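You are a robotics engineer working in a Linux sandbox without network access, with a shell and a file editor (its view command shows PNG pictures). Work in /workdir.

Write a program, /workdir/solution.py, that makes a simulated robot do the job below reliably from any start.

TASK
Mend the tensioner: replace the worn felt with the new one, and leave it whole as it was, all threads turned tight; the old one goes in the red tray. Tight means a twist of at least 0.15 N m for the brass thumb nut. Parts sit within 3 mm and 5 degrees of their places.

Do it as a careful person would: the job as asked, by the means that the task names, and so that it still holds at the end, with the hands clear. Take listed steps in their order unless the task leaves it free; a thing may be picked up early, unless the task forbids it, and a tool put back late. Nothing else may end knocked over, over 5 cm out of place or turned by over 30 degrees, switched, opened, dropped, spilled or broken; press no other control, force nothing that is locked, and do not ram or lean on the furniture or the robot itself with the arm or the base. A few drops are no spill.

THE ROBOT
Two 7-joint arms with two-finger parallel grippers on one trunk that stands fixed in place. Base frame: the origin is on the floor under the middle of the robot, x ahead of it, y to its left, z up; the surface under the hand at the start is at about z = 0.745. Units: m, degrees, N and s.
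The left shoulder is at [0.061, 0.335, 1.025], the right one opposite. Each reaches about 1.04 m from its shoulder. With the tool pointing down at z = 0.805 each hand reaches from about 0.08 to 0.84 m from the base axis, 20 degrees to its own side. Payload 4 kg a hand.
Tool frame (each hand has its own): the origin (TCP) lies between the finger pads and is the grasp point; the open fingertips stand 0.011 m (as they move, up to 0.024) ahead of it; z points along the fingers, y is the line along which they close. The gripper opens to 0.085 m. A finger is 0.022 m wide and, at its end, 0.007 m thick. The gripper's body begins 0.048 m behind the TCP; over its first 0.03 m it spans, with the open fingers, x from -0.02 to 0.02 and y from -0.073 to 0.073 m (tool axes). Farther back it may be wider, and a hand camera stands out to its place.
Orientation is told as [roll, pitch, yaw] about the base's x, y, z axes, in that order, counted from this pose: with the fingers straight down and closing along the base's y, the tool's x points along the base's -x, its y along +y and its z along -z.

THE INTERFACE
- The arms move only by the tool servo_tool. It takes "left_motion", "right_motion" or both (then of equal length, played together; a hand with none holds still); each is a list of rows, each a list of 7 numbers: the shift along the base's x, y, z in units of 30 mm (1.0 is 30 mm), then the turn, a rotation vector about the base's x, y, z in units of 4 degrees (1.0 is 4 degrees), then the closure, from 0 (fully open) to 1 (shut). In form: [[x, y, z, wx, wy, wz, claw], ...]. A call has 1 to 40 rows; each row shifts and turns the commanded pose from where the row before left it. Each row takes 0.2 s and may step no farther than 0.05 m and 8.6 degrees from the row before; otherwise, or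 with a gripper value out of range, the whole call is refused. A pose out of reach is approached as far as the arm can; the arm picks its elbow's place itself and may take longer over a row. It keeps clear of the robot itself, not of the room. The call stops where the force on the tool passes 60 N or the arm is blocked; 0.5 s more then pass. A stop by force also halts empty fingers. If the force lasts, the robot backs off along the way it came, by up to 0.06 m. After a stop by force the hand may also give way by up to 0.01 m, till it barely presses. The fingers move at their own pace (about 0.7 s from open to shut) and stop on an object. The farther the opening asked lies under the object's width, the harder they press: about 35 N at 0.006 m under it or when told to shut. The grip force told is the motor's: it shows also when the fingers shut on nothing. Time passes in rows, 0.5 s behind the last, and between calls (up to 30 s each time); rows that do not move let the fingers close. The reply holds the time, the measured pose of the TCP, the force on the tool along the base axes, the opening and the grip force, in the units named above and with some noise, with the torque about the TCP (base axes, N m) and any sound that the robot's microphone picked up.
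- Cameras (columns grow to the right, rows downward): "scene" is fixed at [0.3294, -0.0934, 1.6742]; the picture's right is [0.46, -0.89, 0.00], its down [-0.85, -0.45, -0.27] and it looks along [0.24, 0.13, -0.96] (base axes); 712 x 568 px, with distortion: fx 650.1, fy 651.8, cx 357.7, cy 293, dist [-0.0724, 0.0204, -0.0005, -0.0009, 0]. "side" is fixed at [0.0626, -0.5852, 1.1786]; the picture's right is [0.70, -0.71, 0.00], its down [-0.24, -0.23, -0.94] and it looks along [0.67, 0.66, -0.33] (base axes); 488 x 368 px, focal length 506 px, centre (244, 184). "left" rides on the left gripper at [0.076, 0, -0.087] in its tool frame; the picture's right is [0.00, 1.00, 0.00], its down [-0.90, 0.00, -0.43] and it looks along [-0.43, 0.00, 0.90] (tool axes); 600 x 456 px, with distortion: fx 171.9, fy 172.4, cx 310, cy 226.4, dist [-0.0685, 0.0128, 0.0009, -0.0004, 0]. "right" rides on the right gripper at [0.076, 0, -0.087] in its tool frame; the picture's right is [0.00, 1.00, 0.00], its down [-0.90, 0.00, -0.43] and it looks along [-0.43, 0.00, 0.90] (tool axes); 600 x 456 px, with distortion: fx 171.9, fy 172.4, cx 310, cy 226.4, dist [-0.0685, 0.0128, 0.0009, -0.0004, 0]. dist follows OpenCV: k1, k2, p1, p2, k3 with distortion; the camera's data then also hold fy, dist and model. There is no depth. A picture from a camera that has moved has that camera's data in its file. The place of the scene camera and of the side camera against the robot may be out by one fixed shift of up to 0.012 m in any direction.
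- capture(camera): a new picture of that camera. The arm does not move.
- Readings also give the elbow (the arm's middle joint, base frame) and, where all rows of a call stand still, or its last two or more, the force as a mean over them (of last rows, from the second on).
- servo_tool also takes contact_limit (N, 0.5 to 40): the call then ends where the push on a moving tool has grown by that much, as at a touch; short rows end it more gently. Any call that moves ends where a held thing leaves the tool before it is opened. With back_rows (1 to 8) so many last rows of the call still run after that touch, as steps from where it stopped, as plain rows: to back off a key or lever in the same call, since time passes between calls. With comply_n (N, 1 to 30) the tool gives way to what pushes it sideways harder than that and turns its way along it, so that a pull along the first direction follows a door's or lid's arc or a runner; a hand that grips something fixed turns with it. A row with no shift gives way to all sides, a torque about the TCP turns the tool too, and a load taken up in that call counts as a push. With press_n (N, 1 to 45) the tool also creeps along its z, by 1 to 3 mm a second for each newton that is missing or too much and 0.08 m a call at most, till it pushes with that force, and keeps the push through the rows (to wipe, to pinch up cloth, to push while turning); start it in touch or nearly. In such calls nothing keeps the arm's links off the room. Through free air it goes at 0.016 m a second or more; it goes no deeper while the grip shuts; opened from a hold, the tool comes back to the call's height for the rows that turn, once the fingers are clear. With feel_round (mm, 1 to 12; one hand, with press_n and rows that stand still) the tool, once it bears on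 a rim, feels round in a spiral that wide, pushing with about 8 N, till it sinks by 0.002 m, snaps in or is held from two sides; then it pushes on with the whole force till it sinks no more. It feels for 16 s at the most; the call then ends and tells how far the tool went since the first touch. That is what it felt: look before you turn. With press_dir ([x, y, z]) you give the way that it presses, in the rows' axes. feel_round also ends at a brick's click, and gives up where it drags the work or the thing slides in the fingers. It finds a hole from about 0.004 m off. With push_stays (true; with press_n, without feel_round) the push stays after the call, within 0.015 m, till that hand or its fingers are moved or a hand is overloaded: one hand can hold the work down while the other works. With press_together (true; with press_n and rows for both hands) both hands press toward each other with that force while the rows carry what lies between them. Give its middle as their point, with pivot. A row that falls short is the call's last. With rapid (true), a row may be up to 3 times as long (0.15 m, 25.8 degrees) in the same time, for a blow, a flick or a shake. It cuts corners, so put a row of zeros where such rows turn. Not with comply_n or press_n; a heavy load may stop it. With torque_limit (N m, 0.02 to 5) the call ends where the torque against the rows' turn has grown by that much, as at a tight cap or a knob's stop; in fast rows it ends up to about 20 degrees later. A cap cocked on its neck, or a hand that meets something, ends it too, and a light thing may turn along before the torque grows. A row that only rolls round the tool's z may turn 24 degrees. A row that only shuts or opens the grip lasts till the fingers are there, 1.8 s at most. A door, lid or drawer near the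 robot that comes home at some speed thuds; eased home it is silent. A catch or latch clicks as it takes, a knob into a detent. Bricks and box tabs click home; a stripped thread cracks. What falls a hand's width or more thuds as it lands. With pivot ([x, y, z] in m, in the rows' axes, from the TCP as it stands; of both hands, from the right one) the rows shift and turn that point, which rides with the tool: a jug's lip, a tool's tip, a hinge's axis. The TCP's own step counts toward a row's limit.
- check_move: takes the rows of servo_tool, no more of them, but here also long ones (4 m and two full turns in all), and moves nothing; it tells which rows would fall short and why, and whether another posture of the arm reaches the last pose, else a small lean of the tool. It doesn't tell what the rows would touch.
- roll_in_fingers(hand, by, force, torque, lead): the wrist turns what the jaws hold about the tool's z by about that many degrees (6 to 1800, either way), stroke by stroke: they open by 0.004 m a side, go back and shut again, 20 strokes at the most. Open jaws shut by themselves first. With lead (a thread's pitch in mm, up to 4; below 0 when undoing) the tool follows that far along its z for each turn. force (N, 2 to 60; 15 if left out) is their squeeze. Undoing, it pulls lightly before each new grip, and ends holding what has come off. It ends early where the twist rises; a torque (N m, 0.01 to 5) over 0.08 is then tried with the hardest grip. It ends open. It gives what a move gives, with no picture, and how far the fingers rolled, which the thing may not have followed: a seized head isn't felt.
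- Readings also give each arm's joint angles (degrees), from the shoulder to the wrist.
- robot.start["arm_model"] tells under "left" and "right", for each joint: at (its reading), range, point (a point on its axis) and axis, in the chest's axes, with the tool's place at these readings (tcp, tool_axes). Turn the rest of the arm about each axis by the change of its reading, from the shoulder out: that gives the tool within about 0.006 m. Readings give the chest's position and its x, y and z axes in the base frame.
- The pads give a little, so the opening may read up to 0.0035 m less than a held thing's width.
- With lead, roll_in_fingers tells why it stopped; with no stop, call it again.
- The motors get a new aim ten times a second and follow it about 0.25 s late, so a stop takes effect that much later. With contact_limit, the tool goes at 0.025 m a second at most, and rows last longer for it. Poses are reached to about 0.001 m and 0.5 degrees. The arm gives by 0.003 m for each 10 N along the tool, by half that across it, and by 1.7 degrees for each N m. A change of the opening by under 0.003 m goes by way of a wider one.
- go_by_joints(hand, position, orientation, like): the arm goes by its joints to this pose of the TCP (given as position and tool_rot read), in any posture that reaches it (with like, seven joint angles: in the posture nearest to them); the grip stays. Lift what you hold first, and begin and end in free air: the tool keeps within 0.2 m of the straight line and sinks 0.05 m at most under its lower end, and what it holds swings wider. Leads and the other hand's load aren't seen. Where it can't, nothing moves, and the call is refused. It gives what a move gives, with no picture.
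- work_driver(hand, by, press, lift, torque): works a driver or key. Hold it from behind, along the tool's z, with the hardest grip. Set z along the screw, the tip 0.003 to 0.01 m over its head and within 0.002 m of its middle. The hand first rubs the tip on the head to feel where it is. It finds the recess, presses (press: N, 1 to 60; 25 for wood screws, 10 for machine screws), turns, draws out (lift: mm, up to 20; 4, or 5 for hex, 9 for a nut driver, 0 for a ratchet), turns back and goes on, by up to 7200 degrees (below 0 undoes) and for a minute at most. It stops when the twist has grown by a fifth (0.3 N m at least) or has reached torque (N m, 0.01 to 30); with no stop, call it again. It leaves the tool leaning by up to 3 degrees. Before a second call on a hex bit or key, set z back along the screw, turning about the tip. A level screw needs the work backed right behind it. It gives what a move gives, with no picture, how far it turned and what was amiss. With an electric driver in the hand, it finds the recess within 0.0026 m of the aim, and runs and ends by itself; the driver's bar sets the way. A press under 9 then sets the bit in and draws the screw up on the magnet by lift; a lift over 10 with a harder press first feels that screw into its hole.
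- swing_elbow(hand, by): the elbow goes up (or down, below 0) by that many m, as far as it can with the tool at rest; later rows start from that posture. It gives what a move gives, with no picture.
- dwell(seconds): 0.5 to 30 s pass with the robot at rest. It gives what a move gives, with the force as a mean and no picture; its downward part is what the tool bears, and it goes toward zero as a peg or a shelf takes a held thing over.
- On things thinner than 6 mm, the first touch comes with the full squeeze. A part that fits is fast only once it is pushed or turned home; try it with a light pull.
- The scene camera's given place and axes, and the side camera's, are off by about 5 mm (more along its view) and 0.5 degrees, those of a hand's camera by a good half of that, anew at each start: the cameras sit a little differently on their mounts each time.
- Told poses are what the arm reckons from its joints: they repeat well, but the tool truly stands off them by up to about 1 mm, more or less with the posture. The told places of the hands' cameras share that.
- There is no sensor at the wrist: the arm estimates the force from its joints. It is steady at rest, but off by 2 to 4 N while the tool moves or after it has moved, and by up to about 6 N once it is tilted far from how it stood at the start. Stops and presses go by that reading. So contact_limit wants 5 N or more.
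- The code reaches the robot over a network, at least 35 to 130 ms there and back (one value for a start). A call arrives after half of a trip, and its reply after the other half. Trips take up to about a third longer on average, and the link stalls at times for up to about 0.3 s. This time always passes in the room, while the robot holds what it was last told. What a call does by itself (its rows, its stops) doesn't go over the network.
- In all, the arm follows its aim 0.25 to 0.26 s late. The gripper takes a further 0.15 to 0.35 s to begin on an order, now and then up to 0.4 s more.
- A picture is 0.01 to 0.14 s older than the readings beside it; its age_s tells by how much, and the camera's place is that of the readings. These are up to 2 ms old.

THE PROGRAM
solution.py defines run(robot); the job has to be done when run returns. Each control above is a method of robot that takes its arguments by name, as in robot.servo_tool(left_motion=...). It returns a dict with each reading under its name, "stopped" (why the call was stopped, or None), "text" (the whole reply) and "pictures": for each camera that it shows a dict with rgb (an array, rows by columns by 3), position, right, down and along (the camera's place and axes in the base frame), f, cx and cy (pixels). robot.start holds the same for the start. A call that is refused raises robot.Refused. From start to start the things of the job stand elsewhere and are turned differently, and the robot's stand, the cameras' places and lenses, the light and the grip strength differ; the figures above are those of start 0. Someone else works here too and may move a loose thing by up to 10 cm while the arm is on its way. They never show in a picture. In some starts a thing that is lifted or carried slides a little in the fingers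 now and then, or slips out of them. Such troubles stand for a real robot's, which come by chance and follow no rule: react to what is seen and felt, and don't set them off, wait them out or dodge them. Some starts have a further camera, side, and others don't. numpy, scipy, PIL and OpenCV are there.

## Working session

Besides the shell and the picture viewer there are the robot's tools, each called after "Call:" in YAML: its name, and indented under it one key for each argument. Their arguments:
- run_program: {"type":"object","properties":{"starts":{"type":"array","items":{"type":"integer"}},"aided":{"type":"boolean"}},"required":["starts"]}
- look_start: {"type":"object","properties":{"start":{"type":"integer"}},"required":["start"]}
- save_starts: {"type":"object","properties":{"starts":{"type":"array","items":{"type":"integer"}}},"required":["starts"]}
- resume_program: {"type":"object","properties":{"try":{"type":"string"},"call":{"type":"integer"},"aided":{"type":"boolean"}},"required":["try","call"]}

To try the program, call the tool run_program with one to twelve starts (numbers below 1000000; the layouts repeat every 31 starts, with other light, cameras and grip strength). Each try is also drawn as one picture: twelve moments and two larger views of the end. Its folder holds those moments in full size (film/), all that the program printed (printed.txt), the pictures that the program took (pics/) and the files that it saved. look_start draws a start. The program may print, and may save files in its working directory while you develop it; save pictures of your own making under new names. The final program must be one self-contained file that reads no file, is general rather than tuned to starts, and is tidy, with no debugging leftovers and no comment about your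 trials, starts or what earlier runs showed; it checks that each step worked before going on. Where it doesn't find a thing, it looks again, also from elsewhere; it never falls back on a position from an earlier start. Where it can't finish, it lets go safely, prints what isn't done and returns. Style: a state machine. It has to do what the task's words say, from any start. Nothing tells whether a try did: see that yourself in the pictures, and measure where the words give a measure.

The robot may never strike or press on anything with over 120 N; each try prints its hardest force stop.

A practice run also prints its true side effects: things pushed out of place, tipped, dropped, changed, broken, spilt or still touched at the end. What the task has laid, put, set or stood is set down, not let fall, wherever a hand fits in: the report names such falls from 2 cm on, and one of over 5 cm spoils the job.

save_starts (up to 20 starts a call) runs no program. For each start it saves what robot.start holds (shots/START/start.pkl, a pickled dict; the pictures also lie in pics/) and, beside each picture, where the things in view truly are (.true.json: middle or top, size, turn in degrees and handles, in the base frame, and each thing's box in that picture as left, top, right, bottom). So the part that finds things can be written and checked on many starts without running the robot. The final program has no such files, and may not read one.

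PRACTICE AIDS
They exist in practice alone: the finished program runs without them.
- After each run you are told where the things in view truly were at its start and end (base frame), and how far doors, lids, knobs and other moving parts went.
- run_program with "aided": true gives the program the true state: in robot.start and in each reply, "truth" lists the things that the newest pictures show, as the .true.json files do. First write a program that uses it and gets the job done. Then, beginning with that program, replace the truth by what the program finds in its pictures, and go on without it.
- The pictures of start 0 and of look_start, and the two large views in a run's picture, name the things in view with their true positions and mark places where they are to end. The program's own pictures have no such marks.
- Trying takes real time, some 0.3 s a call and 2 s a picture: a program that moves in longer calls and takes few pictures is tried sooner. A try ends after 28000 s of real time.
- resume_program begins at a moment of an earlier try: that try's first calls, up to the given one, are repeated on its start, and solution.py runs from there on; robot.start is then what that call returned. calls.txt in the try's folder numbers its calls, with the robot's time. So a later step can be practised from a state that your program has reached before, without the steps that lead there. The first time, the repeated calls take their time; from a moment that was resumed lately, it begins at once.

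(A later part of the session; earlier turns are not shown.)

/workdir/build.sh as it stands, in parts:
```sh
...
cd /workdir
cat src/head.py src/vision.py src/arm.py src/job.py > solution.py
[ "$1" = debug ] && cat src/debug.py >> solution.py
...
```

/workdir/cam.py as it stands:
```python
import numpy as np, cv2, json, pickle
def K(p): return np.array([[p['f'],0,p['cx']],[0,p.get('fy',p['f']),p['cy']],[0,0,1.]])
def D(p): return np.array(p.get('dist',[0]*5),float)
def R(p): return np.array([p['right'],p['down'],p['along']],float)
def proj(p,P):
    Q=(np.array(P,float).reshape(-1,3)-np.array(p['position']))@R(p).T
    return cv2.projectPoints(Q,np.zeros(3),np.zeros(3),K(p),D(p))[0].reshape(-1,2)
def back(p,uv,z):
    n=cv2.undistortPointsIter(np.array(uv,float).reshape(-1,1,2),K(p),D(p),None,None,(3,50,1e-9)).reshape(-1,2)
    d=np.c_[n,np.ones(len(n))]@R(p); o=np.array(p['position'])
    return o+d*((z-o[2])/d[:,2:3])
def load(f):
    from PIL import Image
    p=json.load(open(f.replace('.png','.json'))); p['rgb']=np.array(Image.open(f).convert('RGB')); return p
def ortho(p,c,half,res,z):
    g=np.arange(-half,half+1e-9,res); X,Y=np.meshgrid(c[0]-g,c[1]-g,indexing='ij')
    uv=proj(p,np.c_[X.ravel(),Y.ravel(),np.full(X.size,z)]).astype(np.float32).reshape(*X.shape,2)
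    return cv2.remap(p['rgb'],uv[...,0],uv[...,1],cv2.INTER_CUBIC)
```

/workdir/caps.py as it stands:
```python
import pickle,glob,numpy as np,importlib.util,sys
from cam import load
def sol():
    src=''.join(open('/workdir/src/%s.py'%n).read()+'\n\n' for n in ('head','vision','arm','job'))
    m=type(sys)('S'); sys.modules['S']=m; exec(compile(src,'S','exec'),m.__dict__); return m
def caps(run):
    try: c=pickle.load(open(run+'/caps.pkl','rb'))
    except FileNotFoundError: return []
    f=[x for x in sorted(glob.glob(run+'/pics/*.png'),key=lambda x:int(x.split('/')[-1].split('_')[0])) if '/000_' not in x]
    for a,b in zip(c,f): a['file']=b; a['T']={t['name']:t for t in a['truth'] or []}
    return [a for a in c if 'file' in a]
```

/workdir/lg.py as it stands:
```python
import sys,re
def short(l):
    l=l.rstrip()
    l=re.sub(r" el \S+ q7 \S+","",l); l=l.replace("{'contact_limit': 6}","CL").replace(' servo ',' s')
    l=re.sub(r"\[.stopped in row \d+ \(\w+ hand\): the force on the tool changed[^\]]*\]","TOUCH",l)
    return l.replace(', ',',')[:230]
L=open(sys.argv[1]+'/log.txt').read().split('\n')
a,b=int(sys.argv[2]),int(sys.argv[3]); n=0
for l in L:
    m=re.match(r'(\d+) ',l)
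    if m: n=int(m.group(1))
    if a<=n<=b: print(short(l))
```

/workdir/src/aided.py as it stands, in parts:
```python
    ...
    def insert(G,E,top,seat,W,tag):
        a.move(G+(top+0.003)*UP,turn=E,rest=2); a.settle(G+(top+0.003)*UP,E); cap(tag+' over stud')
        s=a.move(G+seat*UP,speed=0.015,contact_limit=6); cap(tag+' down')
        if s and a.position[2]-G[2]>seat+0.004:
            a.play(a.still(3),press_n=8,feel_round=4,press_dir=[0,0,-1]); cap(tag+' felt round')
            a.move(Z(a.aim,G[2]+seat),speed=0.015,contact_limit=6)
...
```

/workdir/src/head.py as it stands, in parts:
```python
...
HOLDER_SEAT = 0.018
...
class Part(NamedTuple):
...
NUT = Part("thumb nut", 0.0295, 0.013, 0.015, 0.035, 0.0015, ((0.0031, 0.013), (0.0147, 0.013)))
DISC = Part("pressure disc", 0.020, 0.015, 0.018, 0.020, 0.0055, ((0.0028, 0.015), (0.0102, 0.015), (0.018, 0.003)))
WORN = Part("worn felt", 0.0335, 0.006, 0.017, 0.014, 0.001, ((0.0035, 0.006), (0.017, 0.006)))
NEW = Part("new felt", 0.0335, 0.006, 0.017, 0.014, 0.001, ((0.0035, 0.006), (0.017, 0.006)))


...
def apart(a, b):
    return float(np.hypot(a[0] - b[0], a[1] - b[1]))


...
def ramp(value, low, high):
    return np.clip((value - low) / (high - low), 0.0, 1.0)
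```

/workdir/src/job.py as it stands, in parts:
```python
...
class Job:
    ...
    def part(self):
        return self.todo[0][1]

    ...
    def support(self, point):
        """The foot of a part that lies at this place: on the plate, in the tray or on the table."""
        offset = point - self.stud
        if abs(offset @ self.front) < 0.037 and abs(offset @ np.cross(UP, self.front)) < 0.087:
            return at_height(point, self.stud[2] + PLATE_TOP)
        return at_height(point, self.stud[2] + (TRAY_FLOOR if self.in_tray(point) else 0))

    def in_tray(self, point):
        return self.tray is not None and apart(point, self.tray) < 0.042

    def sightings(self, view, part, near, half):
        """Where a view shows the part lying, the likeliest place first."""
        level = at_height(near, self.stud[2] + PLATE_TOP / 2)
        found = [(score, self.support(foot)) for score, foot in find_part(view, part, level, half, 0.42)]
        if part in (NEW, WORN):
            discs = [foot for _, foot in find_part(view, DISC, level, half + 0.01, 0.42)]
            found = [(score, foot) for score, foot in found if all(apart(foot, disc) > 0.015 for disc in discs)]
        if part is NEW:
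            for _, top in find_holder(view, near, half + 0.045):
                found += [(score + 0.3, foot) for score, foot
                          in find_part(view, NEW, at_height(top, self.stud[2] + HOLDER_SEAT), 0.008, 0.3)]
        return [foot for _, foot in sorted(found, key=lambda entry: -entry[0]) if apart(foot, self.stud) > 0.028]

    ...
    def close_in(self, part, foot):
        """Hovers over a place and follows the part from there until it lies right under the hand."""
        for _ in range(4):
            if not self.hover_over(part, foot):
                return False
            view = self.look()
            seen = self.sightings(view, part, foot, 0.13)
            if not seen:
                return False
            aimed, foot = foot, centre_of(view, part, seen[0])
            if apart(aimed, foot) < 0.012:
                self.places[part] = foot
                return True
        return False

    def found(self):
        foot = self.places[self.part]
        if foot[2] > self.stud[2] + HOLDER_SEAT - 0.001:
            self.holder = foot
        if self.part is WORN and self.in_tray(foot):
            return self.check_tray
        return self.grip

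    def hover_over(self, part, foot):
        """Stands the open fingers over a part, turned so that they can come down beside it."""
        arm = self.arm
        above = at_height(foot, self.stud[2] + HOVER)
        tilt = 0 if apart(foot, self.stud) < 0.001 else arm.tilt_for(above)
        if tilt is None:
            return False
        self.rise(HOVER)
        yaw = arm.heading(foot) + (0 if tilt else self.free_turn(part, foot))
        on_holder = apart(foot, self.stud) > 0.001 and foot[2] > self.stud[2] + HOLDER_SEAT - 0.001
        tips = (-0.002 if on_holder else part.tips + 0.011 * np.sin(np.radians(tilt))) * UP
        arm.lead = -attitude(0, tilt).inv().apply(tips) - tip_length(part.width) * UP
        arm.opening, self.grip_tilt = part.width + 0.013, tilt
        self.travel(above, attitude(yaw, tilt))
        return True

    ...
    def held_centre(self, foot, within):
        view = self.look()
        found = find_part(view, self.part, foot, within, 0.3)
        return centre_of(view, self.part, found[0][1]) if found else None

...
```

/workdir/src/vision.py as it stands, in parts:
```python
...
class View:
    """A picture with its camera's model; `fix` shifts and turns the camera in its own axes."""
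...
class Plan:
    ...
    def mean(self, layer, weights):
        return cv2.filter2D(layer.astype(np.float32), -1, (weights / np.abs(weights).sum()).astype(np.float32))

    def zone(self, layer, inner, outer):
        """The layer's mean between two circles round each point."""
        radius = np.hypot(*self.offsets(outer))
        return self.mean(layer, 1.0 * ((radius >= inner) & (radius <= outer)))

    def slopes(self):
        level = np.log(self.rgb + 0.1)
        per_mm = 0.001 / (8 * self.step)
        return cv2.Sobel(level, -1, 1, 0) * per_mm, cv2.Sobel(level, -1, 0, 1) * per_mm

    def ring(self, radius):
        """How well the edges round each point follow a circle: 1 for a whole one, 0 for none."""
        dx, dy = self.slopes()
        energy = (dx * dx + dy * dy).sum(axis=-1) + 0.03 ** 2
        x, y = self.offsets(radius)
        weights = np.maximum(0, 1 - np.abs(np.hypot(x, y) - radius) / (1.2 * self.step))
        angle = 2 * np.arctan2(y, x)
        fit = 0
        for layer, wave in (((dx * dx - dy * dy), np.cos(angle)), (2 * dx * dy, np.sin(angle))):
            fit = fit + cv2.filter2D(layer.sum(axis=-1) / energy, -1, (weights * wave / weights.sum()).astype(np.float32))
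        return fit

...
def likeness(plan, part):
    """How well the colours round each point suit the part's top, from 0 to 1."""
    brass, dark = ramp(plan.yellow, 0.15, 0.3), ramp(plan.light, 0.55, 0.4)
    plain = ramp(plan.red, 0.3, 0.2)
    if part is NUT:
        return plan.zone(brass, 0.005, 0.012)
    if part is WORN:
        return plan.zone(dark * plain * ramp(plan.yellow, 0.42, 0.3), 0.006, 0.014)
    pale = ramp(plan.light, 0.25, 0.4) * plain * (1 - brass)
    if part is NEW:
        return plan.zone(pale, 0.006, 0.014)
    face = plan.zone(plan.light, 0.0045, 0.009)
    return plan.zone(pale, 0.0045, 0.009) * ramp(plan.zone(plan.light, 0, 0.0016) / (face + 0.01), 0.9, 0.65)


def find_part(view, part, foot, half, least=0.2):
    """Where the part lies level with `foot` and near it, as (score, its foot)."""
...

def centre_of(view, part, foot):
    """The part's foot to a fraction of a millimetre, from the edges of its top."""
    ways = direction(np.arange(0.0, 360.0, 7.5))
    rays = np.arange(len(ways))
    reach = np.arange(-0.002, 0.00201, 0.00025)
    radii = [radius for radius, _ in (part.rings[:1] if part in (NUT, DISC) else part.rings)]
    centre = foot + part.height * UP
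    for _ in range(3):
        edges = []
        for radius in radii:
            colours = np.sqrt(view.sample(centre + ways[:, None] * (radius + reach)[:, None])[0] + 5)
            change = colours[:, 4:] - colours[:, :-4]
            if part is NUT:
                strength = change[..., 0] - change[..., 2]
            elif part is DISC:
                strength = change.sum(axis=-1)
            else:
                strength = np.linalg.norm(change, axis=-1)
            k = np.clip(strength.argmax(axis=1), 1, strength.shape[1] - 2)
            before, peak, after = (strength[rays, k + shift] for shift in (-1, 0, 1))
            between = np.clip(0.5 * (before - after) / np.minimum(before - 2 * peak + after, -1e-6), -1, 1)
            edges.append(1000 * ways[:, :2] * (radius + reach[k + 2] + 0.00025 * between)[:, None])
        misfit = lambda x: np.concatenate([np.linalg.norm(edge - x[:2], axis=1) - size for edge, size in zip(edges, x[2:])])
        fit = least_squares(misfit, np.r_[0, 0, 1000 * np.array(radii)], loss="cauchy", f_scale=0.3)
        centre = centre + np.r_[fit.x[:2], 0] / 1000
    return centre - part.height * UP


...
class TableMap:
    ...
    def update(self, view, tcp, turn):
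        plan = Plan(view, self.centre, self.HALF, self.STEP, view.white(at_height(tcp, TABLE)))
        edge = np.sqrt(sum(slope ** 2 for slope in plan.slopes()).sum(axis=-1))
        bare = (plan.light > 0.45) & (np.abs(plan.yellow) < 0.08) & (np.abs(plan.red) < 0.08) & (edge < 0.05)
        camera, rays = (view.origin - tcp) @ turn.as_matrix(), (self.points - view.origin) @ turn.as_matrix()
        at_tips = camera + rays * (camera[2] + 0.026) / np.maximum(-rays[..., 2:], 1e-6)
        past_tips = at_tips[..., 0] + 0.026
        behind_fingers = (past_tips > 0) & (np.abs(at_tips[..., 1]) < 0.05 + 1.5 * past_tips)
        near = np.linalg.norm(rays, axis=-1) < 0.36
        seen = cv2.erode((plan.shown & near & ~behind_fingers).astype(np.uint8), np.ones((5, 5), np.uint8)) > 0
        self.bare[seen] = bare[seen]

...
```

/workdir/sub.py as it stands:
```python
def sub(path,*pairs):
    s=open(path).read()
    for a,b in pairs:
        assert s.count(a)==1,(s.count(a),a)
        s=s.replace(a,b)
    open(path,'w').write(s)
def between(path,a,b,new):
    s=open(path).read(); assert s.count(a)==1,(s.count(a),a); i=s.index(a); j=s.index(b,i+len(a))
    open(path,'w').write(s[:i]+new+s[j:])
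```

View /workdir/v/m.png

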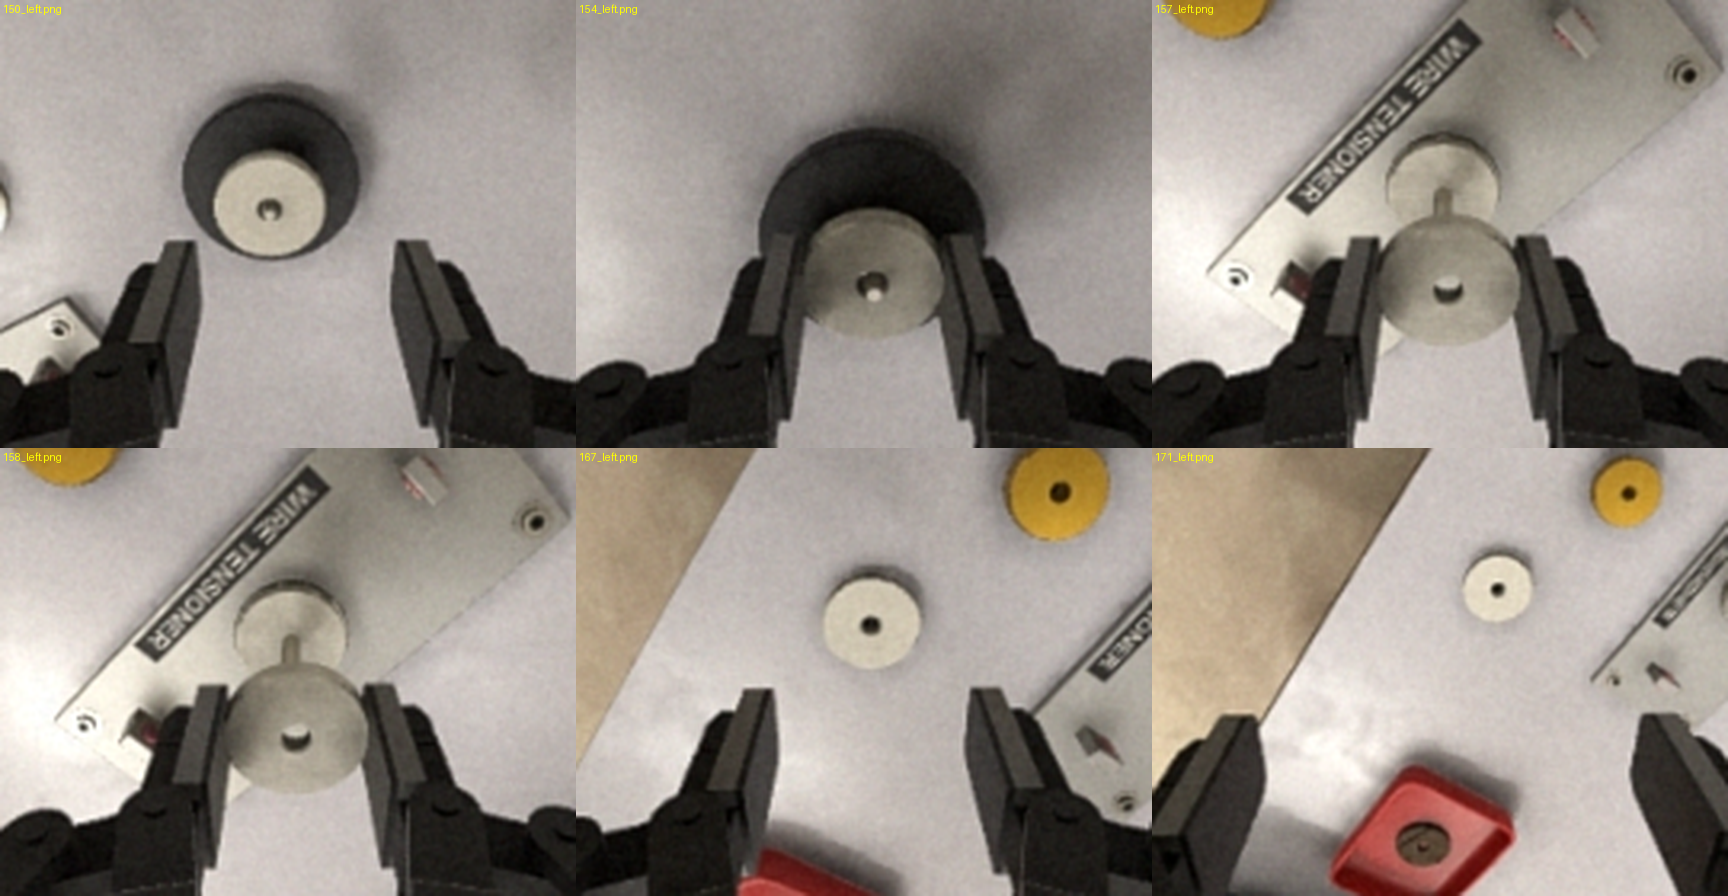

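```bash
cd /workdir && for s in 2 15 28; do echo "#### $s"; grep -n -B9 -A7 -E "trying again" runs/015_start$s/log.txt | sed -E 's/^[0-9]+[-:]//; s/ el \S+ q7 \S+//; s/, /,/g; s/..stopped in row [0-9]+ .[a-z]+ hand.: the force on the tool changed[^]]*\]/TOUCH/' | cut -c1-220; done
```

```text
#### 2
132 263.7 servo 14 {'contact_limit': 6} p [0.6048,0.2346,0.7741] r [0.1,-0.3,-35.3] F [-1.1,1.2,0.8] g 0.0329 0.1 
133 265.6 servo 1  p [0.6048,0.2345,0.7743] r [0.1,-0.3,-35.3] F [-0.3,1.0,1.3] g 0.0196 28.2 
134 CAP left
  -> held_centre [0.6043,0.235,0.7449] point [0.605,0.2345,0.7445]
== fit pressure disc
135 267.6 servo 6  p [0.6051,0.2346,0.8104] r [0.1,-0.3,-35.3] F [0.1,1.8,-0.5] g 0.0196 27.5  disc [0.604,0.235,0.789] t0
136 270.6 servo 12  p [0.7209,0.0596,0.8266] r [-0.3,-0.3,-47.4] F [-1.0,1.8,0.4] g 0.0196 28.5  disc [0.72,0.06,0.801] t0
137 CAP left
  -> held_centre [0.7185,0.0617,0.7972] point [0.7203,0.06,0.7972]
PRINT the pressure disc has shifted in the fingers; trying again
== regrasp pressure disc
138 CAP left
  -> free_spot [0.595,-0.056,0.7449] point [0.7203,0.06,0.7972]
139 273.5 servo 10  p [0.5944,-0.0565,0.8103] r [0.0,-0.2,-61.1] F [-0.1,0.5,-0.5] g 0.0196 27.6  disc [0.593,-0.056,0.785] t0
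140 275.3 servo 6 {'contact_limit': 6} p [0.5953,-0.0565,0.7897] r [0.0,-0.2,-61.2] F [-0.9,0.6,0.5] g 0.0196 28.2  disc [0.595,-0.056,0.764] t0
141 277.5 servo 9 {'contact_limit': 6} p [0.5955,-0.0567,0.7779] r [0.0,-0.2,-61.1] F [-0.2,1.9,1.5] g 0.0196 28.2 TOUCH disc [0.595,-0.056,0.753] t0
142 278.8 servo 5 {'contact_limit': 6} p [0.5957,-0.057,0.7779] r [0.0,-0.2,-61.1] F [-0.5,0.8,0.6] g 0.0196 28.3 TOUCH
--
148 287.9 servo 14 {'contact_limit': 6} p [0.5955,-0.0566,0.774] r [0.2,0.3,-61.1] F [-0.2,0.8,1.5] g 0.0333 0.1 
149 289.9 servo 1  p [0.5955,-0.0566,0.7742] r [0.2,0.3,-61.1] F [-0.5,1.3,1.9] g 0.0196 27.9 
150 CAP left
  -> held_centre [0.5955,-0.0563,0.7449] point [0.5955,-0.0564,0.7444]
== fit pressure disc
151 292.4 servo 6  p [0.5954,-0.0563,0.8105] r [0.3,0.1,-61.2] F [-0.6,0.0,0.4] g 0.0123 0.0 ['stopped in row 6 (left hand): the held thing left the tool; the commanded pose is now the measured one'] disc [0.599,-0.053,0
== slipped pressure disc
152 293.6 servo 1  p [0.5954,-0.0563,0.8104] r [0.3,0.1,-61.2] F [-1.0,0.6,0.5] g 0.0336 0.2 
153 294.8 servo 3  p [0.5956,-0.056,0.8365] r [0.3,0.1,-61.2] F [0.3,1.0,0.1] g 0.0336 0.0 
PRINT the pressure disc slipped out; trying again
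== find pressure disc
154 295.9 servo 2  p [0.5953,-0.0562,0.8363] r [0.3,0.1,-61.2] F [0.0,1.2,0.0] g 0.0336 0.1 
155 CAP left
  -> sightings [[0.5985,-0.0521,0.7449]] point [0.5954,-0.0561,0.8065]
== grip pressure disc
156 297.1 servo 2  p [0.5994,-0.0534,0.8367] r [0.3,0.1,-61.2] F [-1.0,0.3,0.5] g 0.0336 0.1 
157 300.5 servo 14 {'contact_limit': 6} p [0.5991,-0.0536,0.7746] r [0.3,0.2,-61.2] F [-0.1,0.7,0.5] g 0.0333 0.1 
#### 15
148 286.4 servo 14 {'contact_limit': 6} p [0.5847,0.0139,0.769] r [-0.2,0.1,-56.4] F [-0.5,-0.3,1.3] g 0.0425 0.0 
149 288.1 servo 1  p [0.5847,0.0139,0.769] r [-0.2,0.1,-56.9] F [-0.9,0.6,1.4] g 0.0289 23.3  nut [0.584,0.014,0.752] t0 y18
150 CAP left
  -> held_centre [0.5854,0.0126,0.7447] point [0.5846,0.0139,0.7437]
== fit thumb nut
151 290.2 servo 6  p [0.5844,0.0137,0.8056] r [-0.1,0.0,-56.5] F [0.6,0.9,1.1] g 0.0218 0.1 ['stopped in row 6 (left hand): the held thing left the tool; the commanded pose is now the measured one'] nut [0.583,0.013,0.75
== slipped thumb nut
152 291.7 servo 1  p [0.5845,0.0137,0.8056] r [-0.1,0.0,-56.5] F [0.5,0.8,1.3] g 0.0425 0.3 
153 292.9 servo 3  p [0.5847,0.014,0.831] r [-0.1,0.0,-56.5] F [-0.9,0.3,0.3] g 0.0425 0.0 
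PRINT the thumb nut slipped out; trying again
== find thumb nut
154 293.8 servo 2  p [0.5854,0.0122,0.832] r [-0.1,0.0,-56.5] F [-0.4,1.2,0.0] g 0.0425 0.0 
155 CAP left
  -> sightings [[0.5831,0.0144,0.7447]] point [0.5854,0.0122,0.8067]
== grip thumb nut
156 294.9 servo 2  p [0.5817,0.0146,0.8319] r [-0.1,0.0,-56.5] F [-0.7,0.2,0.1] g 0.0425 0.1 
157 298.3 servo 14 {'contact_limit': 6} p [0.5818,0.0144,0.7689] r [-0.1,0.0,-56.5] F [-0.6,1.0,1.2] g 0.0425 0.1 
#### 28
138 245.5 servo 4  p [0.6279,-0.1931,0.8315] r [-0.1,-0.3,-11.3] F [0.5,-0.6,0.0] g 0.0423 0.1 
139 CAP right
  -> sightings [[0.627,-0.192,0.7451]] point [0.628,-0.1932,0.8062]
== grip thumb nut
140 246.6 servo 2  p [0.6268,-0.1922,0.832] r [-0.1,-0.3,-11.3] F [-0.1,0.2,-0.2] g 0.0423 0.0 
141 249.9 servo 14 {'contact_limit': 6} p [0.6267,-0.1928,0.769] r [-0.1,-0.2,-11.3] F [0.4,-0.5,0.0] g 0.0423 0.1  nut [0.573,-0.19,0.751] t0 y-121
142 251.1 servo 1  p [0.6268,-0.1927,0.7692] r [-0.1,-0.2,-10.8] F [0.3,-0.6,-0.2] g 0.0212 0.1 
143 252.4 servo 1  p [0.6268,-0.1927,0.7692] r [-0.1,-0.2,-10.8] F [0.2,-0.5,-0.3] g 0.0423 0.0 
144 254.0 servo 5  p [0.6271,-0.1922,0.8319] r [-0.1,-0.2,-10.8] F [0.5,-0.2,-0.7] g 0.0423 0.0 
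PRINT the thumb nut is not in the fingers; trying again
== find thumb nut
145 254.9 servo 2  p [0.627,-0.1923,0.8316] r [-0.1,-0.2,-10.8] F [0.5,-0.2,-0.9] g 0.0423 0.0 
146 CAP right
  -> sightings [[0.5707,-0.1911,0.7451]] point [0.6271,-0.1924,0.8063]
147 256.2 servo 3  p [0.5706,-0.1917,0.8334] r [-0.2,-0.2,-9.4] F [1.3,-1.9,-1.1] g 0.0423 0.0 
148 CAP right
  -> sightings [[0.5711,-0.1915,0.7451]] point [0.5707,-0.1918,0.8081]
```

```bash
cd /workdir && cat > v/t.py <<'E'
import sys; sys.path.insert(0,'/workdir')
from caps import *
S=sol()
from multiprocessing import Pool
N={'new felt':S.NEW,'worn felt':S.WORN,'sprung pressure disc':S.DISC,'brass thumb nut':S.NUT}
def one(c):
    out=[]
    v=S.View(load(c['file']),c['fix'] if c['cam']!='scene' else np.zeros(6))
    for name,P in N.items():
        t=c['T'].get(name)
        if not t or t['centre'][2]>0.758: continue
        p=np.array([*t['centre'][:2],0.747])
        if c['cam']!='scene' and S.apart(p,c['tcp'])>0.12: continue
        row=[]
        for Q in (S.NUT,S.DISC,S.NEW,S.WORN):
            f=S.find_part(v,Q,p,0.014,0.05)
            row.append(f[0][0] if f else 0)
        out.append((name,c['cam']=='scene',c['state'],c['file'],round(S.apart(p,c['tcp']),3),np.round(row,2)))
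    return out
if __name__=='__main__':
    C=[c for r in sys.argv[1:] for c in caps(r) if c['state'] in('find','check_tray')]
    R=[x for o in Pool(8).map(one,C) for x in o]
    pickle.dump(R,open('v/R.pkl','wb'))
    for name in N:
        for sc in (False,True):
            for near in ((True,False) if not sc else (None,)):
                A=np.array([r[5] for r in R if r[0]==name and r[1]==sc and (near is None or (r[4]<0.015)==near)])
                if len(A): print(name,'scene' if sc else 'hand','near' if near else 'far',len(A),'min',A.min(0),'med',np.median(A,0).round(2),'max',A.max(0))
E
nproc; python3 v/t.py runs/015_* runs/014_start1 runs/014_start6 runs/014_start14
```

```text
2
new felt hand near 2 min [0.   0.43 0.75 0.  ] med [0.   0.43 0.76 0.  ] max [0.   0.43 0.78 0.  ]
new felt hand far 3 min [0.   0.35 0.63 0.  ] med [0.   0.4  0.85 0.  ] max [0.   0.43 0.86 0.  ]
new felt scene far 7 min [0. 0. 0. 0.] med [0.   0.47 0.92 0.  ] max [0.   0.49 0.93 0.  ]
worn felt hand near 16 min [0.   0.2  0.37 0.8 ] med [0.   0.24 0.45 0.88] max [0.   0.34 0.57 0.92]
worn felt hand far 7 min [0.   0.   0.   0.24] med [0.   0.17 0.35 0.88] max [0.07 0.31 0.58 0.9 ]
worn felt scene far 8 min [0. 0. 0. 0.] med [0.   0.27 0.34 0.8 ] max [0.   0.28 0.35 0.81]
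sprung pressure disc hand near 16 min [0.   0.53 0.4  0.  ] med [0.   0.62 0.44 0.08] max [0.   0.81 0.55 0.24]
sprung pressure disc hand far 7 min [0.   0.53 0.37 0.07] med [0.   0.62 0.41 0.09] max [0.   0.87 0.83 0.45]
sprung pressure disc scene far 7 min [0.   0.05 0.27 0.  ] med [0.   0.87 0.83 0.17] max [0.   0.9  0.84 0.24]
brass thumb nut hand near 17 min [0.93 0.   0.16 0.09] med [0.95 0.   0.18 0.14] max [0.96 0.   0.21 0.18]
brass thumb nut hand far 28 min [0. 0. 0. 0.] med [0.52 0.   0.15 0.12] max [0.96       0.37       0.51999998 0.25      ]
brass thumb nut scene far 8 min [0. 0. 0. 0.] med [0.77 0.   0.19 0.  ] max [0.93 0.11 0.25 0.19]
```

```bash
cd /workdir && python3 - <<'E'
from sub import *
sub('src/head.py',
('''NEW = Part("new felt", 0.0335, 0.006, 0.017, 0.014, 0.001, ((0.0035, 0.006), (0.017, 0.006)))
''','''NEW = WORN._replace(name="new felt")
'''))
sub('src/vision.py',
('''    def ring(self, radius):''','''    def edges(self):
        return np.sqrt(sum(slope ** 2 for slope in self.slopes()).sum(axis=-1))

    def ring(self, radius):'''),
('''        return plan.zone(pale, 0.006, 0.014)
    face''','''        return plan.zone(pale * ramp(plan.edges(), 0.25, 0.1), 0.007, 0.0135)
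    face'''),
('''def centre_of(view, part, foot):
    """The part's foot to a fraction of a millimetre, from the edges of its top."""
''','''def identify(view, foot):
    """Which part it is that lies at this place."""
    return max((NUT, DISC, WORN, NEW), key=lambda part: max([0] + [score for score, _ in find_part(view, part, foot, 0.014)]))


def centre_of(view, part, foot, on_pin=False):
    """The part's foot to a fraction of a millimetre, from the edges of its top; a pin hides those of its hole."""
'''),
('''    radii = [radius for radius, _ in (part.rings[:1] if part in (NUT, DISC) else part.rings)]
''','''    radii = [radius for radius, _ in (part.rings[:1] if part in (NUT, DISC) else part.rings[on_pin:])]
'''),
('''        edge = np.sqrt(sum(slope ** 2 for slope in plan.slopes()).sum(axis=-1))
''',''),
("(edge < 0.05)","(plan.edges() < 0.05)"))
sub('src/job.py',
('''        found = [(score, self.support(foot)) for score, foot in find_part(view, part, level, half, 0.42)]
        if part in (NEW, WORN):
            discs = [foot for _, foot in find_part(view, DISC, level, half + 0.01, 0.42)]
            found = [(score, foot) for score, foot in found if all(apart(foot, disc) > 0.015 for disc in discs)]
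''','''        found = [(score, self.support(foot)) for score, foot in find_part(view, part, level, half, 0.4)[:6]
                 if identify(view, foot) is part]
'''),
("aimed, foot = foot, centre_of(view, part, seen[0])","aimed, foot = foot, centre_of(view, part, seen[0], self.on_holder(seen[0]))"),
('''        if foot[2] > self.stud[2] + HOLDER_SEAT - 0.001:
            self.holder = foot''','''        if self.on_holder(foot):
            self.holder = foot'''),
('''        on_holder = apart(foot, self.stud) > 0.001 and foot[2] > self.stud[2] + HOLDER_SEAT - 0.001
        tips = (-0.002 if on_holder else''','''        tips = (-0.002 if self.on_holder(foot) else'''),
('''    def in_tray(self, point):''','''    def on_holder(self, foot):
        return apart(foot, self.stud) > 0.028 and foot[2] > self.stud[2] + HOLDER_SEAT - 0.002

    def in_tray(self, point):'''),
("return centre_of(view, self.part, found[0][1]) if found else None","return centre_of(view, self.part, found[0][1], self.on_holder(foot)) if found else None"))
E
python3 v/t.py runs/015_* runs/014_start1 runs/014_start6 runs/014_start14
cat > v/t2.py <<'E'
import sys; sys.path.insert(0,'/workdir')
from caps import *
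S=sol()
N={'new felt':('new felt',S.NEW),'worn felt':('worn felt',S.WORN),'pressure disc':('sprung pressure disc',S.DISC),'thumb nut':('brass thumb nut',S.NUT)}
import collections
R=collections.defaultdict(list)
for r in sys.argv[1:]:
    for c in caps(r):
        if c['cam']=='scene' or c['state'] not in('find','grip','fit') : continue
        tn,P=N[c['part']]; t=c['T'].get(tn)
        if not t or S.apart(t['centre'],c['tcp'])>0.02: continue
        p=np.array(t['centre'])-[0,0,P.height/2]
        pin=P is S.NEW and abs(p[2]-0.763)<0.002
        if c['state']!='fit': p[2]=c['stud'][2]+(0.018 if pin else 0)
        v=S.View(load(c['file']),c['fix'])
        f=S.find_part(v,P,p,0.008,0.05)
        if not f: print('none',c['file']); continue
        e=S.centre_of(v,P,f[0][1],pin)-p
        R[(c['part'],c['state'],pin)].append((f[0][0],*(1000*e[:2]),c['file']))
for k in sorted(R):
    A=np.array([x[:3] for x in R[k]]); d=np.hypot(A[:,1],A[:,2])
    print(k,len(A),'score min %.2f med %.2f'%(A[:,0].min(),np.median(A[:,0])),R[k][A[:,0].argmin()][3][5:],'mean',A[:,1:].mean(0).round(2),'rms %.2f max %.2f'%(np.sqrt((d**2).mean()),d.max()),R[k][d.argmax()][3][5:])
E
python3 v/t2.py runs/015_* runs/014_start1 runs/014_start6 runs/014_start14
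```

```text
new felt hand near 2 min [0.   0.43 0.75 0.  ] med [0.   0.43 0.76 0.  ] max [0.   0.43 0.78 0.  ]
new felt hand far 3 min [0.   0.35 0.63 0.  ] med [0.   0.4  0.85 0.  ] max [0.   0.43 0.86 0.  ]
new felt scene far 7 min [0. 0. 0. 0.] med [0.   0.47 0.92 0.  ] max [0.   0.49 0.93 0.  ]
worn felt hand near 16 min [0.   0.2  0.36 0.8 ] med [0.   0.24 0.42 0.88] max [0.   0.34 0.53 0.92]
worn felt hand far 7 min [0.   0.   0.   0.24] med [0.   0.17 0.3  0.88] max [0.07 0.31 0.5  0.9 ]
worn felt scene far 8 min [0. 0. 0. 0.] med [0.   0.27 0.29 0.8 ] max [0.   0.28 0.31 0.81]
sprung pressure disc hand near 16 min [0.   0.53 0.33 0.  ] med [0.   0.62 0.38 0.08] max [0.   0.81 0.43 0.24]
sprung pressure disc hand far 7 min [0.   0.53 0.27 0.07] med [0.   0.62 0.31 0.09] max [0.   0.87 0.75 0.45]
sprung pressure disc scene far 7 min [0.   0.05 0.25 0.  ] med [0.   0.87 0.79 0.17] max [0.   0.9  0.79 0.24]
brass thumb nut hand near 17 min [0.93 0.   0.1  0.09] med [0.95 0.   0.12 0.14] max [0.96 0.   0.14 0.18]
brass thumb nut hand far 28 min [0. 0. 0. 0.] med [0.52 0.   0.1  0.12] max [0.96       0.37       0.51999998 0.25      ]
brass thumb nut scene far 8 min [0. 0. 0. 0.] med [0.77 0.   0.16 0.  ] max [0.93 0.11 0.21 0.19]Traceback (most recent call last):
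  File "/workdir/v/t2.py", line 18, in <module>
    e=S.centre_of(v,P,f[0][1],pin)-p
      ~~~~~~~~~~~^^^^^^^^^^^^^^^^^
  File "S", line 249, in centre_of
TypeError: slice indices must be integers or None or have an __index__ method
```

```bash
cd /workdir && python3 - <<'E'
from sub import *
sub('src/vision.py',
('''    radii = [radius for radius, _ in (part.rings[:1] if part in (NUT, DISC) else part.rings[on_pin:])]
''','''    rings = part.rings[1:] if on_pin else part.rings[:1] if part in (NUT, DISC) else part.rings
    radii = [radius for radius, _ in rings]
'''))
E
python3 v/t2.py runs/015_* runs/014_start1 runs/014_start6 runs/014_start14
```

```text
('new felt', 'find', np.False_) 2 score min 0.81 med 0.82 015_start5/pics/167_left.png mean [-0.12 -0.5 ] rms 0.57 max 0.69 015_start5/pics/175_left.png
('new felt', 'find', np.True_) 25 score min 0.77 med 0.82 015_start15/pics/144_left.png mean [-0.09 -0.18] rms 0.84 max 2.02 015_start28/pics/134_right.png
('new felt', 'fit', np.False_) 15 score min 0.55 med 0.62 015_start3/pics/150_left.png mean [ 0.45 -0.44] rms 1.39 max 3.68 015_start4/pics/146_left.png
('new felt', 'grip', np.True_) 15 score min 0.46 med 0.59 015_start4/pics/143_left.png mean [ 0.19 -0.08] rms 1.53 max 2.41 015_start4/pics/143_left.png
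('pressure disc', 'find', False) 16 score min 0.54 med 0.63 015_start10/pics/161_left.png mean [ 0.12 -0.18] rms 0.78 max 1.66 015_start4/pics/154_left.png
('pressure disc', 'fit', False) 15 score min 0.56 med 0.64 015_start28/pics/160_right.png mean [ 0.55 -0.54] rms 1.26 max 3.21 015_start4/pics/162_left.png
('pressure disc', 'grip', False) 16 score min 0.51 med 0.67 015_start28/pics/157_right.png mean [ 0.6  -0.63] rms 1.19 max 2.88 015_start4/pics/159_left.png
('thumb nut', 'find', False) 17 score min 0.94 med 0.94 015_start28/pics/168_right.png mean [ 0.09 -0.21] rms 0.89 max 1.59 015_start28/pics/168_right.png
('thumb nut', 'fit', False) 14 score min 0.64 med 0.92 015_start9/pics/176_left.png mean [ 0.56 -0.71] rms 1.61 max 4.41 015_start4/pics/177_left.png
('thumb nut', 'grip', False) 15 score min 0.68 med 0.92 015_start9/pics/173_left.png mean [ 0.73 -0.74] rms 1.52 max 3.21 015_start10/pics/181_left.png
```

```bash
cd /workdir && for s in 0 2 3 4 5 8 9 10 12 13 15 28; do echo -n "$s "; grep -E "fit_stud" runs/015_start$s/log.txt | tail -1 | sed 's/point \[[^]]*\]//' | tr -d '\n'; grep -m1 START runs/015_start$s/log.txt | grep -o "nut \[[^]]*\]"; done; python3 lg.py runs/015_start4 0 20;  python3 lg.py runs/015_start4 112 160
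```

```text
0   -> fit_stud 0.2186  fix [-2.65, -0.53, 0.37, 0.32, 0.14, -0.13] stud [0.6699, 0.0102, 0.7452]nut [0.67, 0.01, 0.786]
2   -> fit_stud 0.1412  fix [1.68, 0.79, -0.28, 0.3, -0.0, -0.1] stud [0.7204, 0.0598, 0.7449]nut [0.72, 0.06, 0.786]
3   -> fit_stud 0.1306  fix [-0.12, 0.35, -2.18, 0.14, -0.27, 0.0] stud [0.7201, 0.0595, 0.7456]nut [0.72, 0.06, 0.786]
4   -> fit_stud 0.2737  fix [-0.06, -0.57, -1.48, 0.27, -0.21, -0.01] stud [0.6203, 0.1585, 0.7462]nut [0.62, 0.16, 0.786]
5   -> fit_stud 0.1397  fix [-2.11, 1.06, -1.16, 0.05, -0.16, 0.03] stud [0.6696, 0.1101, 0.7451]nut [0.67, 0.11, 0.786]
8   -> fit_stud 0.206  fix [-1.1, 3.51, -1.28, 0.02, -0.09, 0.03] stud [0.67, 0.0109, 0.7449]nut [0.67, 0.01, 0.786]
9   -> fit_stud 0.1018  fix [-2.18, -0.53, -0.54, 0.02, -0.08, 0.01] stud [0.7197, 0.1098, 0.7449]nut [0.72, 0.11, 0.786]
10   -> fit_stud 0.1273  fix [4.28, 0.66, 0.97, 0.27, 0.14, -0.11] stud [0.6708, 0.0106, 0.7448]nut [0.67, 0.01, 0.786]
12   -> fit_stud 0.2109  fix [-1.29, -1.22, -1.38, 0.39, -0.3, -0.05] stud [0.6696, 0.1596, 0.7451]nut [0.67, 0.16, 0.786]
13   -> fit_stud 0.1622  fix [1.25, 2.37, -1.55, 0.35, -0.32, -0.03] stud [0.7197, 0.0596, 0.745]nut [0.72, 0.06, 0.786]
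15   -> fit_stud 0.2483  fix [-2.47, -1.74, -0.51, -0.15, -0.16, 0.1] stud [0.6702, 0.0105, 0.7447]nut [0.67, 0.01, 0.786]
28   -> fit_stud 0.1736  fix [1.55, -0.19, 0.07, 0.14, -0.03, -0.03] stud [0.693, -0.2559, 0.7451]nut [0.693, -0.255, 0.786]
START new [0.673,0.411,0.766] t0 disc [0.62,0.16,0.772] t0 nut [0.62,0.16,0.786] t0 y-90 worn [0.62,0.16,0.762] t0 tray [0.57,-0.07,0.755] t0 hold [0.673,0.411,0.759] t0
== survey thumb nut
1 4.9 s12  p [0.3598,-0.4207,1.0997] r [0.1,-0.1,0.0] F [-0.8,1.4,-0.7] g 0.0852 0.0
== overview thumb nut
2 7.4 go_by 0  p [0.5414,0.1923,0.9292] r [0.2,0.1,-41.3] F [1.2,-0.7,0.1] g 0.0852 0.1
3 8.4 s2  p [0.5414,0.1926,0.9299] r [0.2,0.0,-41.3] F [1.6,-0.8,0.0] g 0.0852 0.0
4 CAP left
  -> fit_stud 0.0011 point [0.5414,0.1926,0.9299] fix [0.08,-0.1,0.01,-0.0,-0.0,0.0] stud [0.619,0.1583,0.745]
== calibrate thumb nut
5 10.5 s6  p [0.6184,0.1584,0.8305] r [-0.2,0.0,-42.8] F [1.5,0.0,0.6] g 0.0504 0.0
6 11.7 s3  p [0.6184,0.1584,0.8308] r [-0.2,0.0,-42.8] F [1.4,0.2,0.0] g 0.0504 0.1
7 CAP left
  -> fit_stud 0.0846 point [0.6183,0.1583,0.807] fix [-0.14,0.62,-0.99,0.19,-0.13,-0.0] stud [0.6214,0.1571,0.745]
8 13.6 s5  p [0.6188,0.1584,0.8312] r [0.0,0.0,-102.7] F [-0.8,0.0,-0.6] g 0.0504 0.1
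9 CAP left
  -> fit_stud 0.101 point [0.6188,0.1584,0.8074] fix [-0.41,-0.78,-1.05,0.19,-0.16,-0.0] stud [0.62,0.1581,0.745]
10 15.6 s5  p [0.6187,0.1586,0.8312] r [0.0,0.1,-162.7] F [0.8,0.0,-1.0] g 0.0504 0.1
11 CAP left
  -> fit_stud 0.271 point [0.6187,0.1586,0.8074] fix [0.01,-1.15,-1.29,0.25,-0.18,-0.01] stud [0.6204,0.1585,0.745]
12 17.2 s1  p [0.6187,0.1585,0.8311] r [-0.4,0.1,-162.7] F [0.8,0.5,-0.4] g 0.0152 0.1
13 18.2 s2  p [0.62,0.1588,0.8253] r [-0.4,0.1,-162.7] F [-0.8,-2.5,-0.8] g 0.0152 0.1
14 20.4 s9 CL p [0.6204,0.1585,0.8184] r [-0.4,0.1,-162.7] F [1.5,-0.2,1.3] g 0.0152 0.0 TOUCH
15 21.8 s5 CL p [0.6203,0.1582,0.8184] r [-0.4,0.1,-162.7] F [2.7,-0.5,1.0] g 0.0152 0.2 TOUCH
16 22.9 s2  p [0.6205,0.1593,0.827] r [-0.4,0.1,-162.7] F [-0.3,-0.3,-0.7] g 0.0152 0.1
  -> touch_nut 0.7942 point [0.6205,0.1595,0.8028]
  -> fit_stud 0.2737 point [0.6205,0.1595,0.8028] fix [-0.06,-0.57,-1.48,0.27,-0.21,-0.01] stud [0.6203,0.1585,0.7462]
== unscrew thumb nut
17 24.3 s1  p [0.6204,0.1592,0.827] r [-0.4,0.1,-162.7] F [0.0,-0.5,-0.9] g 0.0404 0.0
18 25.4 s2  p [0.6204,0.1587,0.8275] r [0.1,-0.3,-162.7] F [0.6,-0.2,-0.3] g 0.0404 0.1
19 27.3 s6 CL p [0.6201,0.1586,0.8062] r [0.1,-0.3,-162.7] F [-0.8,-0.4,0.9] g 0.0404 0.1
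20 28.5 s3  p [0.6203,0.1586,0.8064] r [0.1,-0.3,-162.7] F [-0.8,-0.9,1.0] g 0.0404 0.0
112 214.2 s2  p [0.6724,0.4099,0.8301] r [0.0,0.1,-17.8] F [-1.4,-1.4,-0.9] g 0.0472 0.2
113 216.8 s10 CL p [0.6728,0.41,0.7858] r [0.0,0.1,-17.8] F [1.1,-0.2,-1.5] g 0.0472 0.0
114 218.7 s1  p [0.6729,0.41,0.786] r [0.0,0.1,-17.8] F [1.0,-0.4,-1.4] g 0.034 29.6  new [0.673,0.411,0.766] t1
115 CAP left
  -> held_centre [0.675,0.4095,0.7642] point [0.6729,0.41,0.7644]
== fit new felt
116 220.4 s4  p [0.6736,0.4106,0.8042] r [0.0,0.1,-17.8] F [0.1,-0.9,-1.1] g 0.034 29.5  new [0.674,0.412,0.785] t1
117 223.8 s14  p [0.6184,0.1591,0.821] r [0.1,-0.3,-42.3] F [0.0,0.2,-0.9] g 0.034 29.4  new [0.619,0.16,0.801] t1
118 CAP left
  -> held_centre [0.6203,0.1576,0.7992] point [0.6202,0.1577,0.7992]
119 225.1 s2  p [0.6184,0.1594,0.8211] r [0.1,-0.3,-42.2] F [0.0,0.3,-0.7] g 0.034 30.0
120 229.0 s16 CL p [0.6189,0.1596,0.7821] r [0.1,-0.2,-42.2] F [0.2,-0.9,-0.6] g 0.034 29.7 TOUCH new [0.619,0.16,0.762] t1
121 230.4 s3 CL p [0.6191,0.1596,0.7821] r [0.1,-0.3,-42.2] F [0.4,-0.6,-0.9] g 0.034 29.4 TOUCH new [0.62,0.16,0.762] t1
122 231.6 s1  p [0.6191,0.1596,0.7821] r [0.1,-0.3,-42.2] F [0.8,-0.8,-1.3] g 0.046 0.1  new [0.62,0.16,0.762] t0
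123 233.1 s4  p [0.6191,0.1592,0.83] r [0.2,-0.3,-42.2] F [0.1,0.3,-0.7] g 0.046 0.1
PRINT done: fit the new felt
== find pressure disc
124 234.7 s5  p [0.5307,0.2327,0.8383] r [0.4,0.0,-37.2] F [-0.2,-1.5,-0.7] g 0.0328 0.0
125 CAP left
  -> sightings [[0.53,0.234,0.7462]] point [0.5308,0.2329,0.8085]
== grip pressure disc
126 236.0 s2  p [0.5313,0.234,0.8382] r [0.4,0.0,-37.2] F [0.3,-1.0,-0.3] g 0.0328 0.1
127 239.5 s14 CL p [0.5309,0.2341,0.7755] r [0.3,0.0,-37.2] F [1.4,1.3,-0.1] g 0.0328 0.1
128 241.4 s1  p [0.531,0.2341,0.7757] r [0.3,0.0,-37.2] F [0.6,1.2,3.0] g 0.02 30.2
129 CAP left
  -> held_centre [0.5327,0.2327,0.7462] point [0.5311,0.2342,0.7459]
== fit pressure disc
130 243.4 s6  p [0.5311,0.2345,0.8115] r [0.4,0.0,-37.2] F [-0.1,-2.0,-0.5] g 0.02 29.8  disc [0.531,0.235,0.788] t0
131 245.5 s7  p [0.6188,0.1602,0.8279] r [0.1,0.2,-42.4] F [-0.8,-0.8,-1.0] g 0.02 29.2  disc [0.619,0.161,0.805] t0
132 CAP left
  -> held_centre [0.6207,0.1591,0.7984] point [0.6202,0.1587,0.7984]
133 246.9 s2  p [0.6185,0.1603,0.828] r [0.1,0.2,-42.4] F [-0.8,-0.7,-1.3] g 0.02 29.6
134 250.4 s14 CL p [0.619,0.1594,0.7957] r [0.1,0.1,-42.4] F [1.1,-1.1,-0.7] g 0.02 29.8 TOUCH disc [0.619,0.16,0.772] t0
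135 251.7 s3 CL p [0.619,0.1594,0.7957] r [0.1,0.1,-42.4] F [-1.7,-0.5,5.0] g 0.02 29.7
136 253.3 s1  p [0.619,0.1595,0.7956] r [0.1,0.2,-42.4] F [-0.2,-0.6,-1.6] g 0.032 0.0
137 254.8 s4  p [0.6187,0.1598,0.8358] r [0.1,0.2,-42.4] F [0.0,0.2,-1.3] g 0.032 0.1
PRINT done: fit the pressure disc
== find thumb nut
138 256.3 s4  p [0.5305,0.1575,0.8324] r [0.0,-0.1,-45.7] F [1.4,-0.2,-1.4] g 0.0428 0.1
139 CAP left
  -> sightings [[0.529,0.159,0.7462]] point [0.5305,0.1575,0.8071]
== grip thumb nut
140 257.6 s2  p [0.5282,0.1596,0.8331] r [0.0,-0.1,-45.7] F [-0.4,-1.7,-2.1] g 0.0428 0.2
141 261.0 s14 CL p [0.5277,0.1593,0.7705] r [-0.1,0.0,-45.7] F [-0.1,-1.9,-0.5] g 0.0428 0.1
142 262.8 s1  p [0.528,0.1592,0.7706] r [-0.1,0.0,-45.7] F [0.2,-2.1,-0.3] g 0.0288 28.9  nut [0.53,0.159,0.752] t1 y-90
143 CAP left
  -> held_centre [0.5312,0.1566,0.7462] point [0.528,0.1592,0.7453]
== fit thumb nut
144 264.9 s6  p [0.5283,0.159,0.8063] r [-0.1,0.0,-45.7] F [0.5,-1.8,-1.3] g 0.0288 29.4  nut [0.53,0.159,0.787] t1 y-90
145 266.7 s6  p [0.6175,0.1608,0.8231] r [-0.1,-0.2,-42.6] F [0.4,-1.4,-0.9] g 0.0288 29.0  nut [0.619,0.161,0.804] t1 y-87
146 CAP left
  -> held_centre [0.6208,0.1581,0.7987] point [0.6209,0.1583,0.7987]
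147 268.0 s2  p [0.6173,0.161,0.823] r [-0.1,-0.2,-42.6] F [0.5,-1.3,-0.8] g 0.0288 29.0
148 270.1 s7 CL p [0.6179,0.1603,0.8114] r [0.0,-0.4,-42.7] F [1.4,-1.6,0.4] g 0.0288 29.1 TOUCH nut [0.62,0.16,0.792] t0 y-87
149 271.4 s3 CL p [0.6179,0.1603,0.8114] r [0.0,-0.4,-42.7] F [0.6,-2.4,4.6] g 0.0288 29.6
150 273.1 s1  p [0.6178,0.1603,0.8113] r [0.0,-0.4,-42.7] F [0.6,-0.1,0.2] g 0.0412 0.0
151 274.3 s3  p [0.6179,0.1612,0.8306] r [0.0,-0.4,-42.7] F [-0.5,-0.8,-0.5] g 0.0412 0.1
PRINT done: put the thumb nut on
== screw thumb nut
152 275.2 s1  p [0.6177,0.1612,0.8302] r [0.0,-0.4,-42.7] F [-0.7,-1.0,-0.7] g 0.0412 0.1
153 276.2 s2  p [0.6199,0.1589,0.829] r [0.2,0.1,-42.7] F [-0.2,-0.8,-1.3] g 0.0412 0.0
154 277.9 s5 CL p [0.62,0.1586,0.8115] r [0.2,0.1,-42.7] F [0.8,-1.3,-1.0] g 0.0412 0.1
155 279.8 s3  p [0.6201,0.1586,0.8116] r [0.2,0.0,-42.7] F [1.0,-1.3,-0.2] g 0.0392 0.0
156 281.7 s2  p [0.6203,0.1586,0.813] r [0.1,0.1,-42.4] F [-2.0,-2.1,0.3] g 0.0288 29.5
157 284.1 s7  p [0.6204,0.1593,0.8132] r [-0.3,0.1,-162.4] F [-1.3,-0.8,0.8] g 0.0288 29.3  nut [0.62,0.16,0.792] t0 y153
158 285.2 s2  p [0.6204,0.1593,0.8132] r [-0.3,0.1,-162.4] F [0.2,-0.3,-8.1] g 0.0288 29.6
159 286.0 s1  p [0.6204,0.1593,0.8132] r [-0.3,0.1,-162.3] F [-2.2,0.8,-2.0] g 0.0288 28.7
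  -> nut_lifts 0.0 point [0.6204,0.1594,0.7879]
160 289.7 s7  p [0.6209,0.1586,0.8126] r [0.2,0.2,-42.3] F [0.4,-1.3,-0.8] g 0.0392 0.0
```

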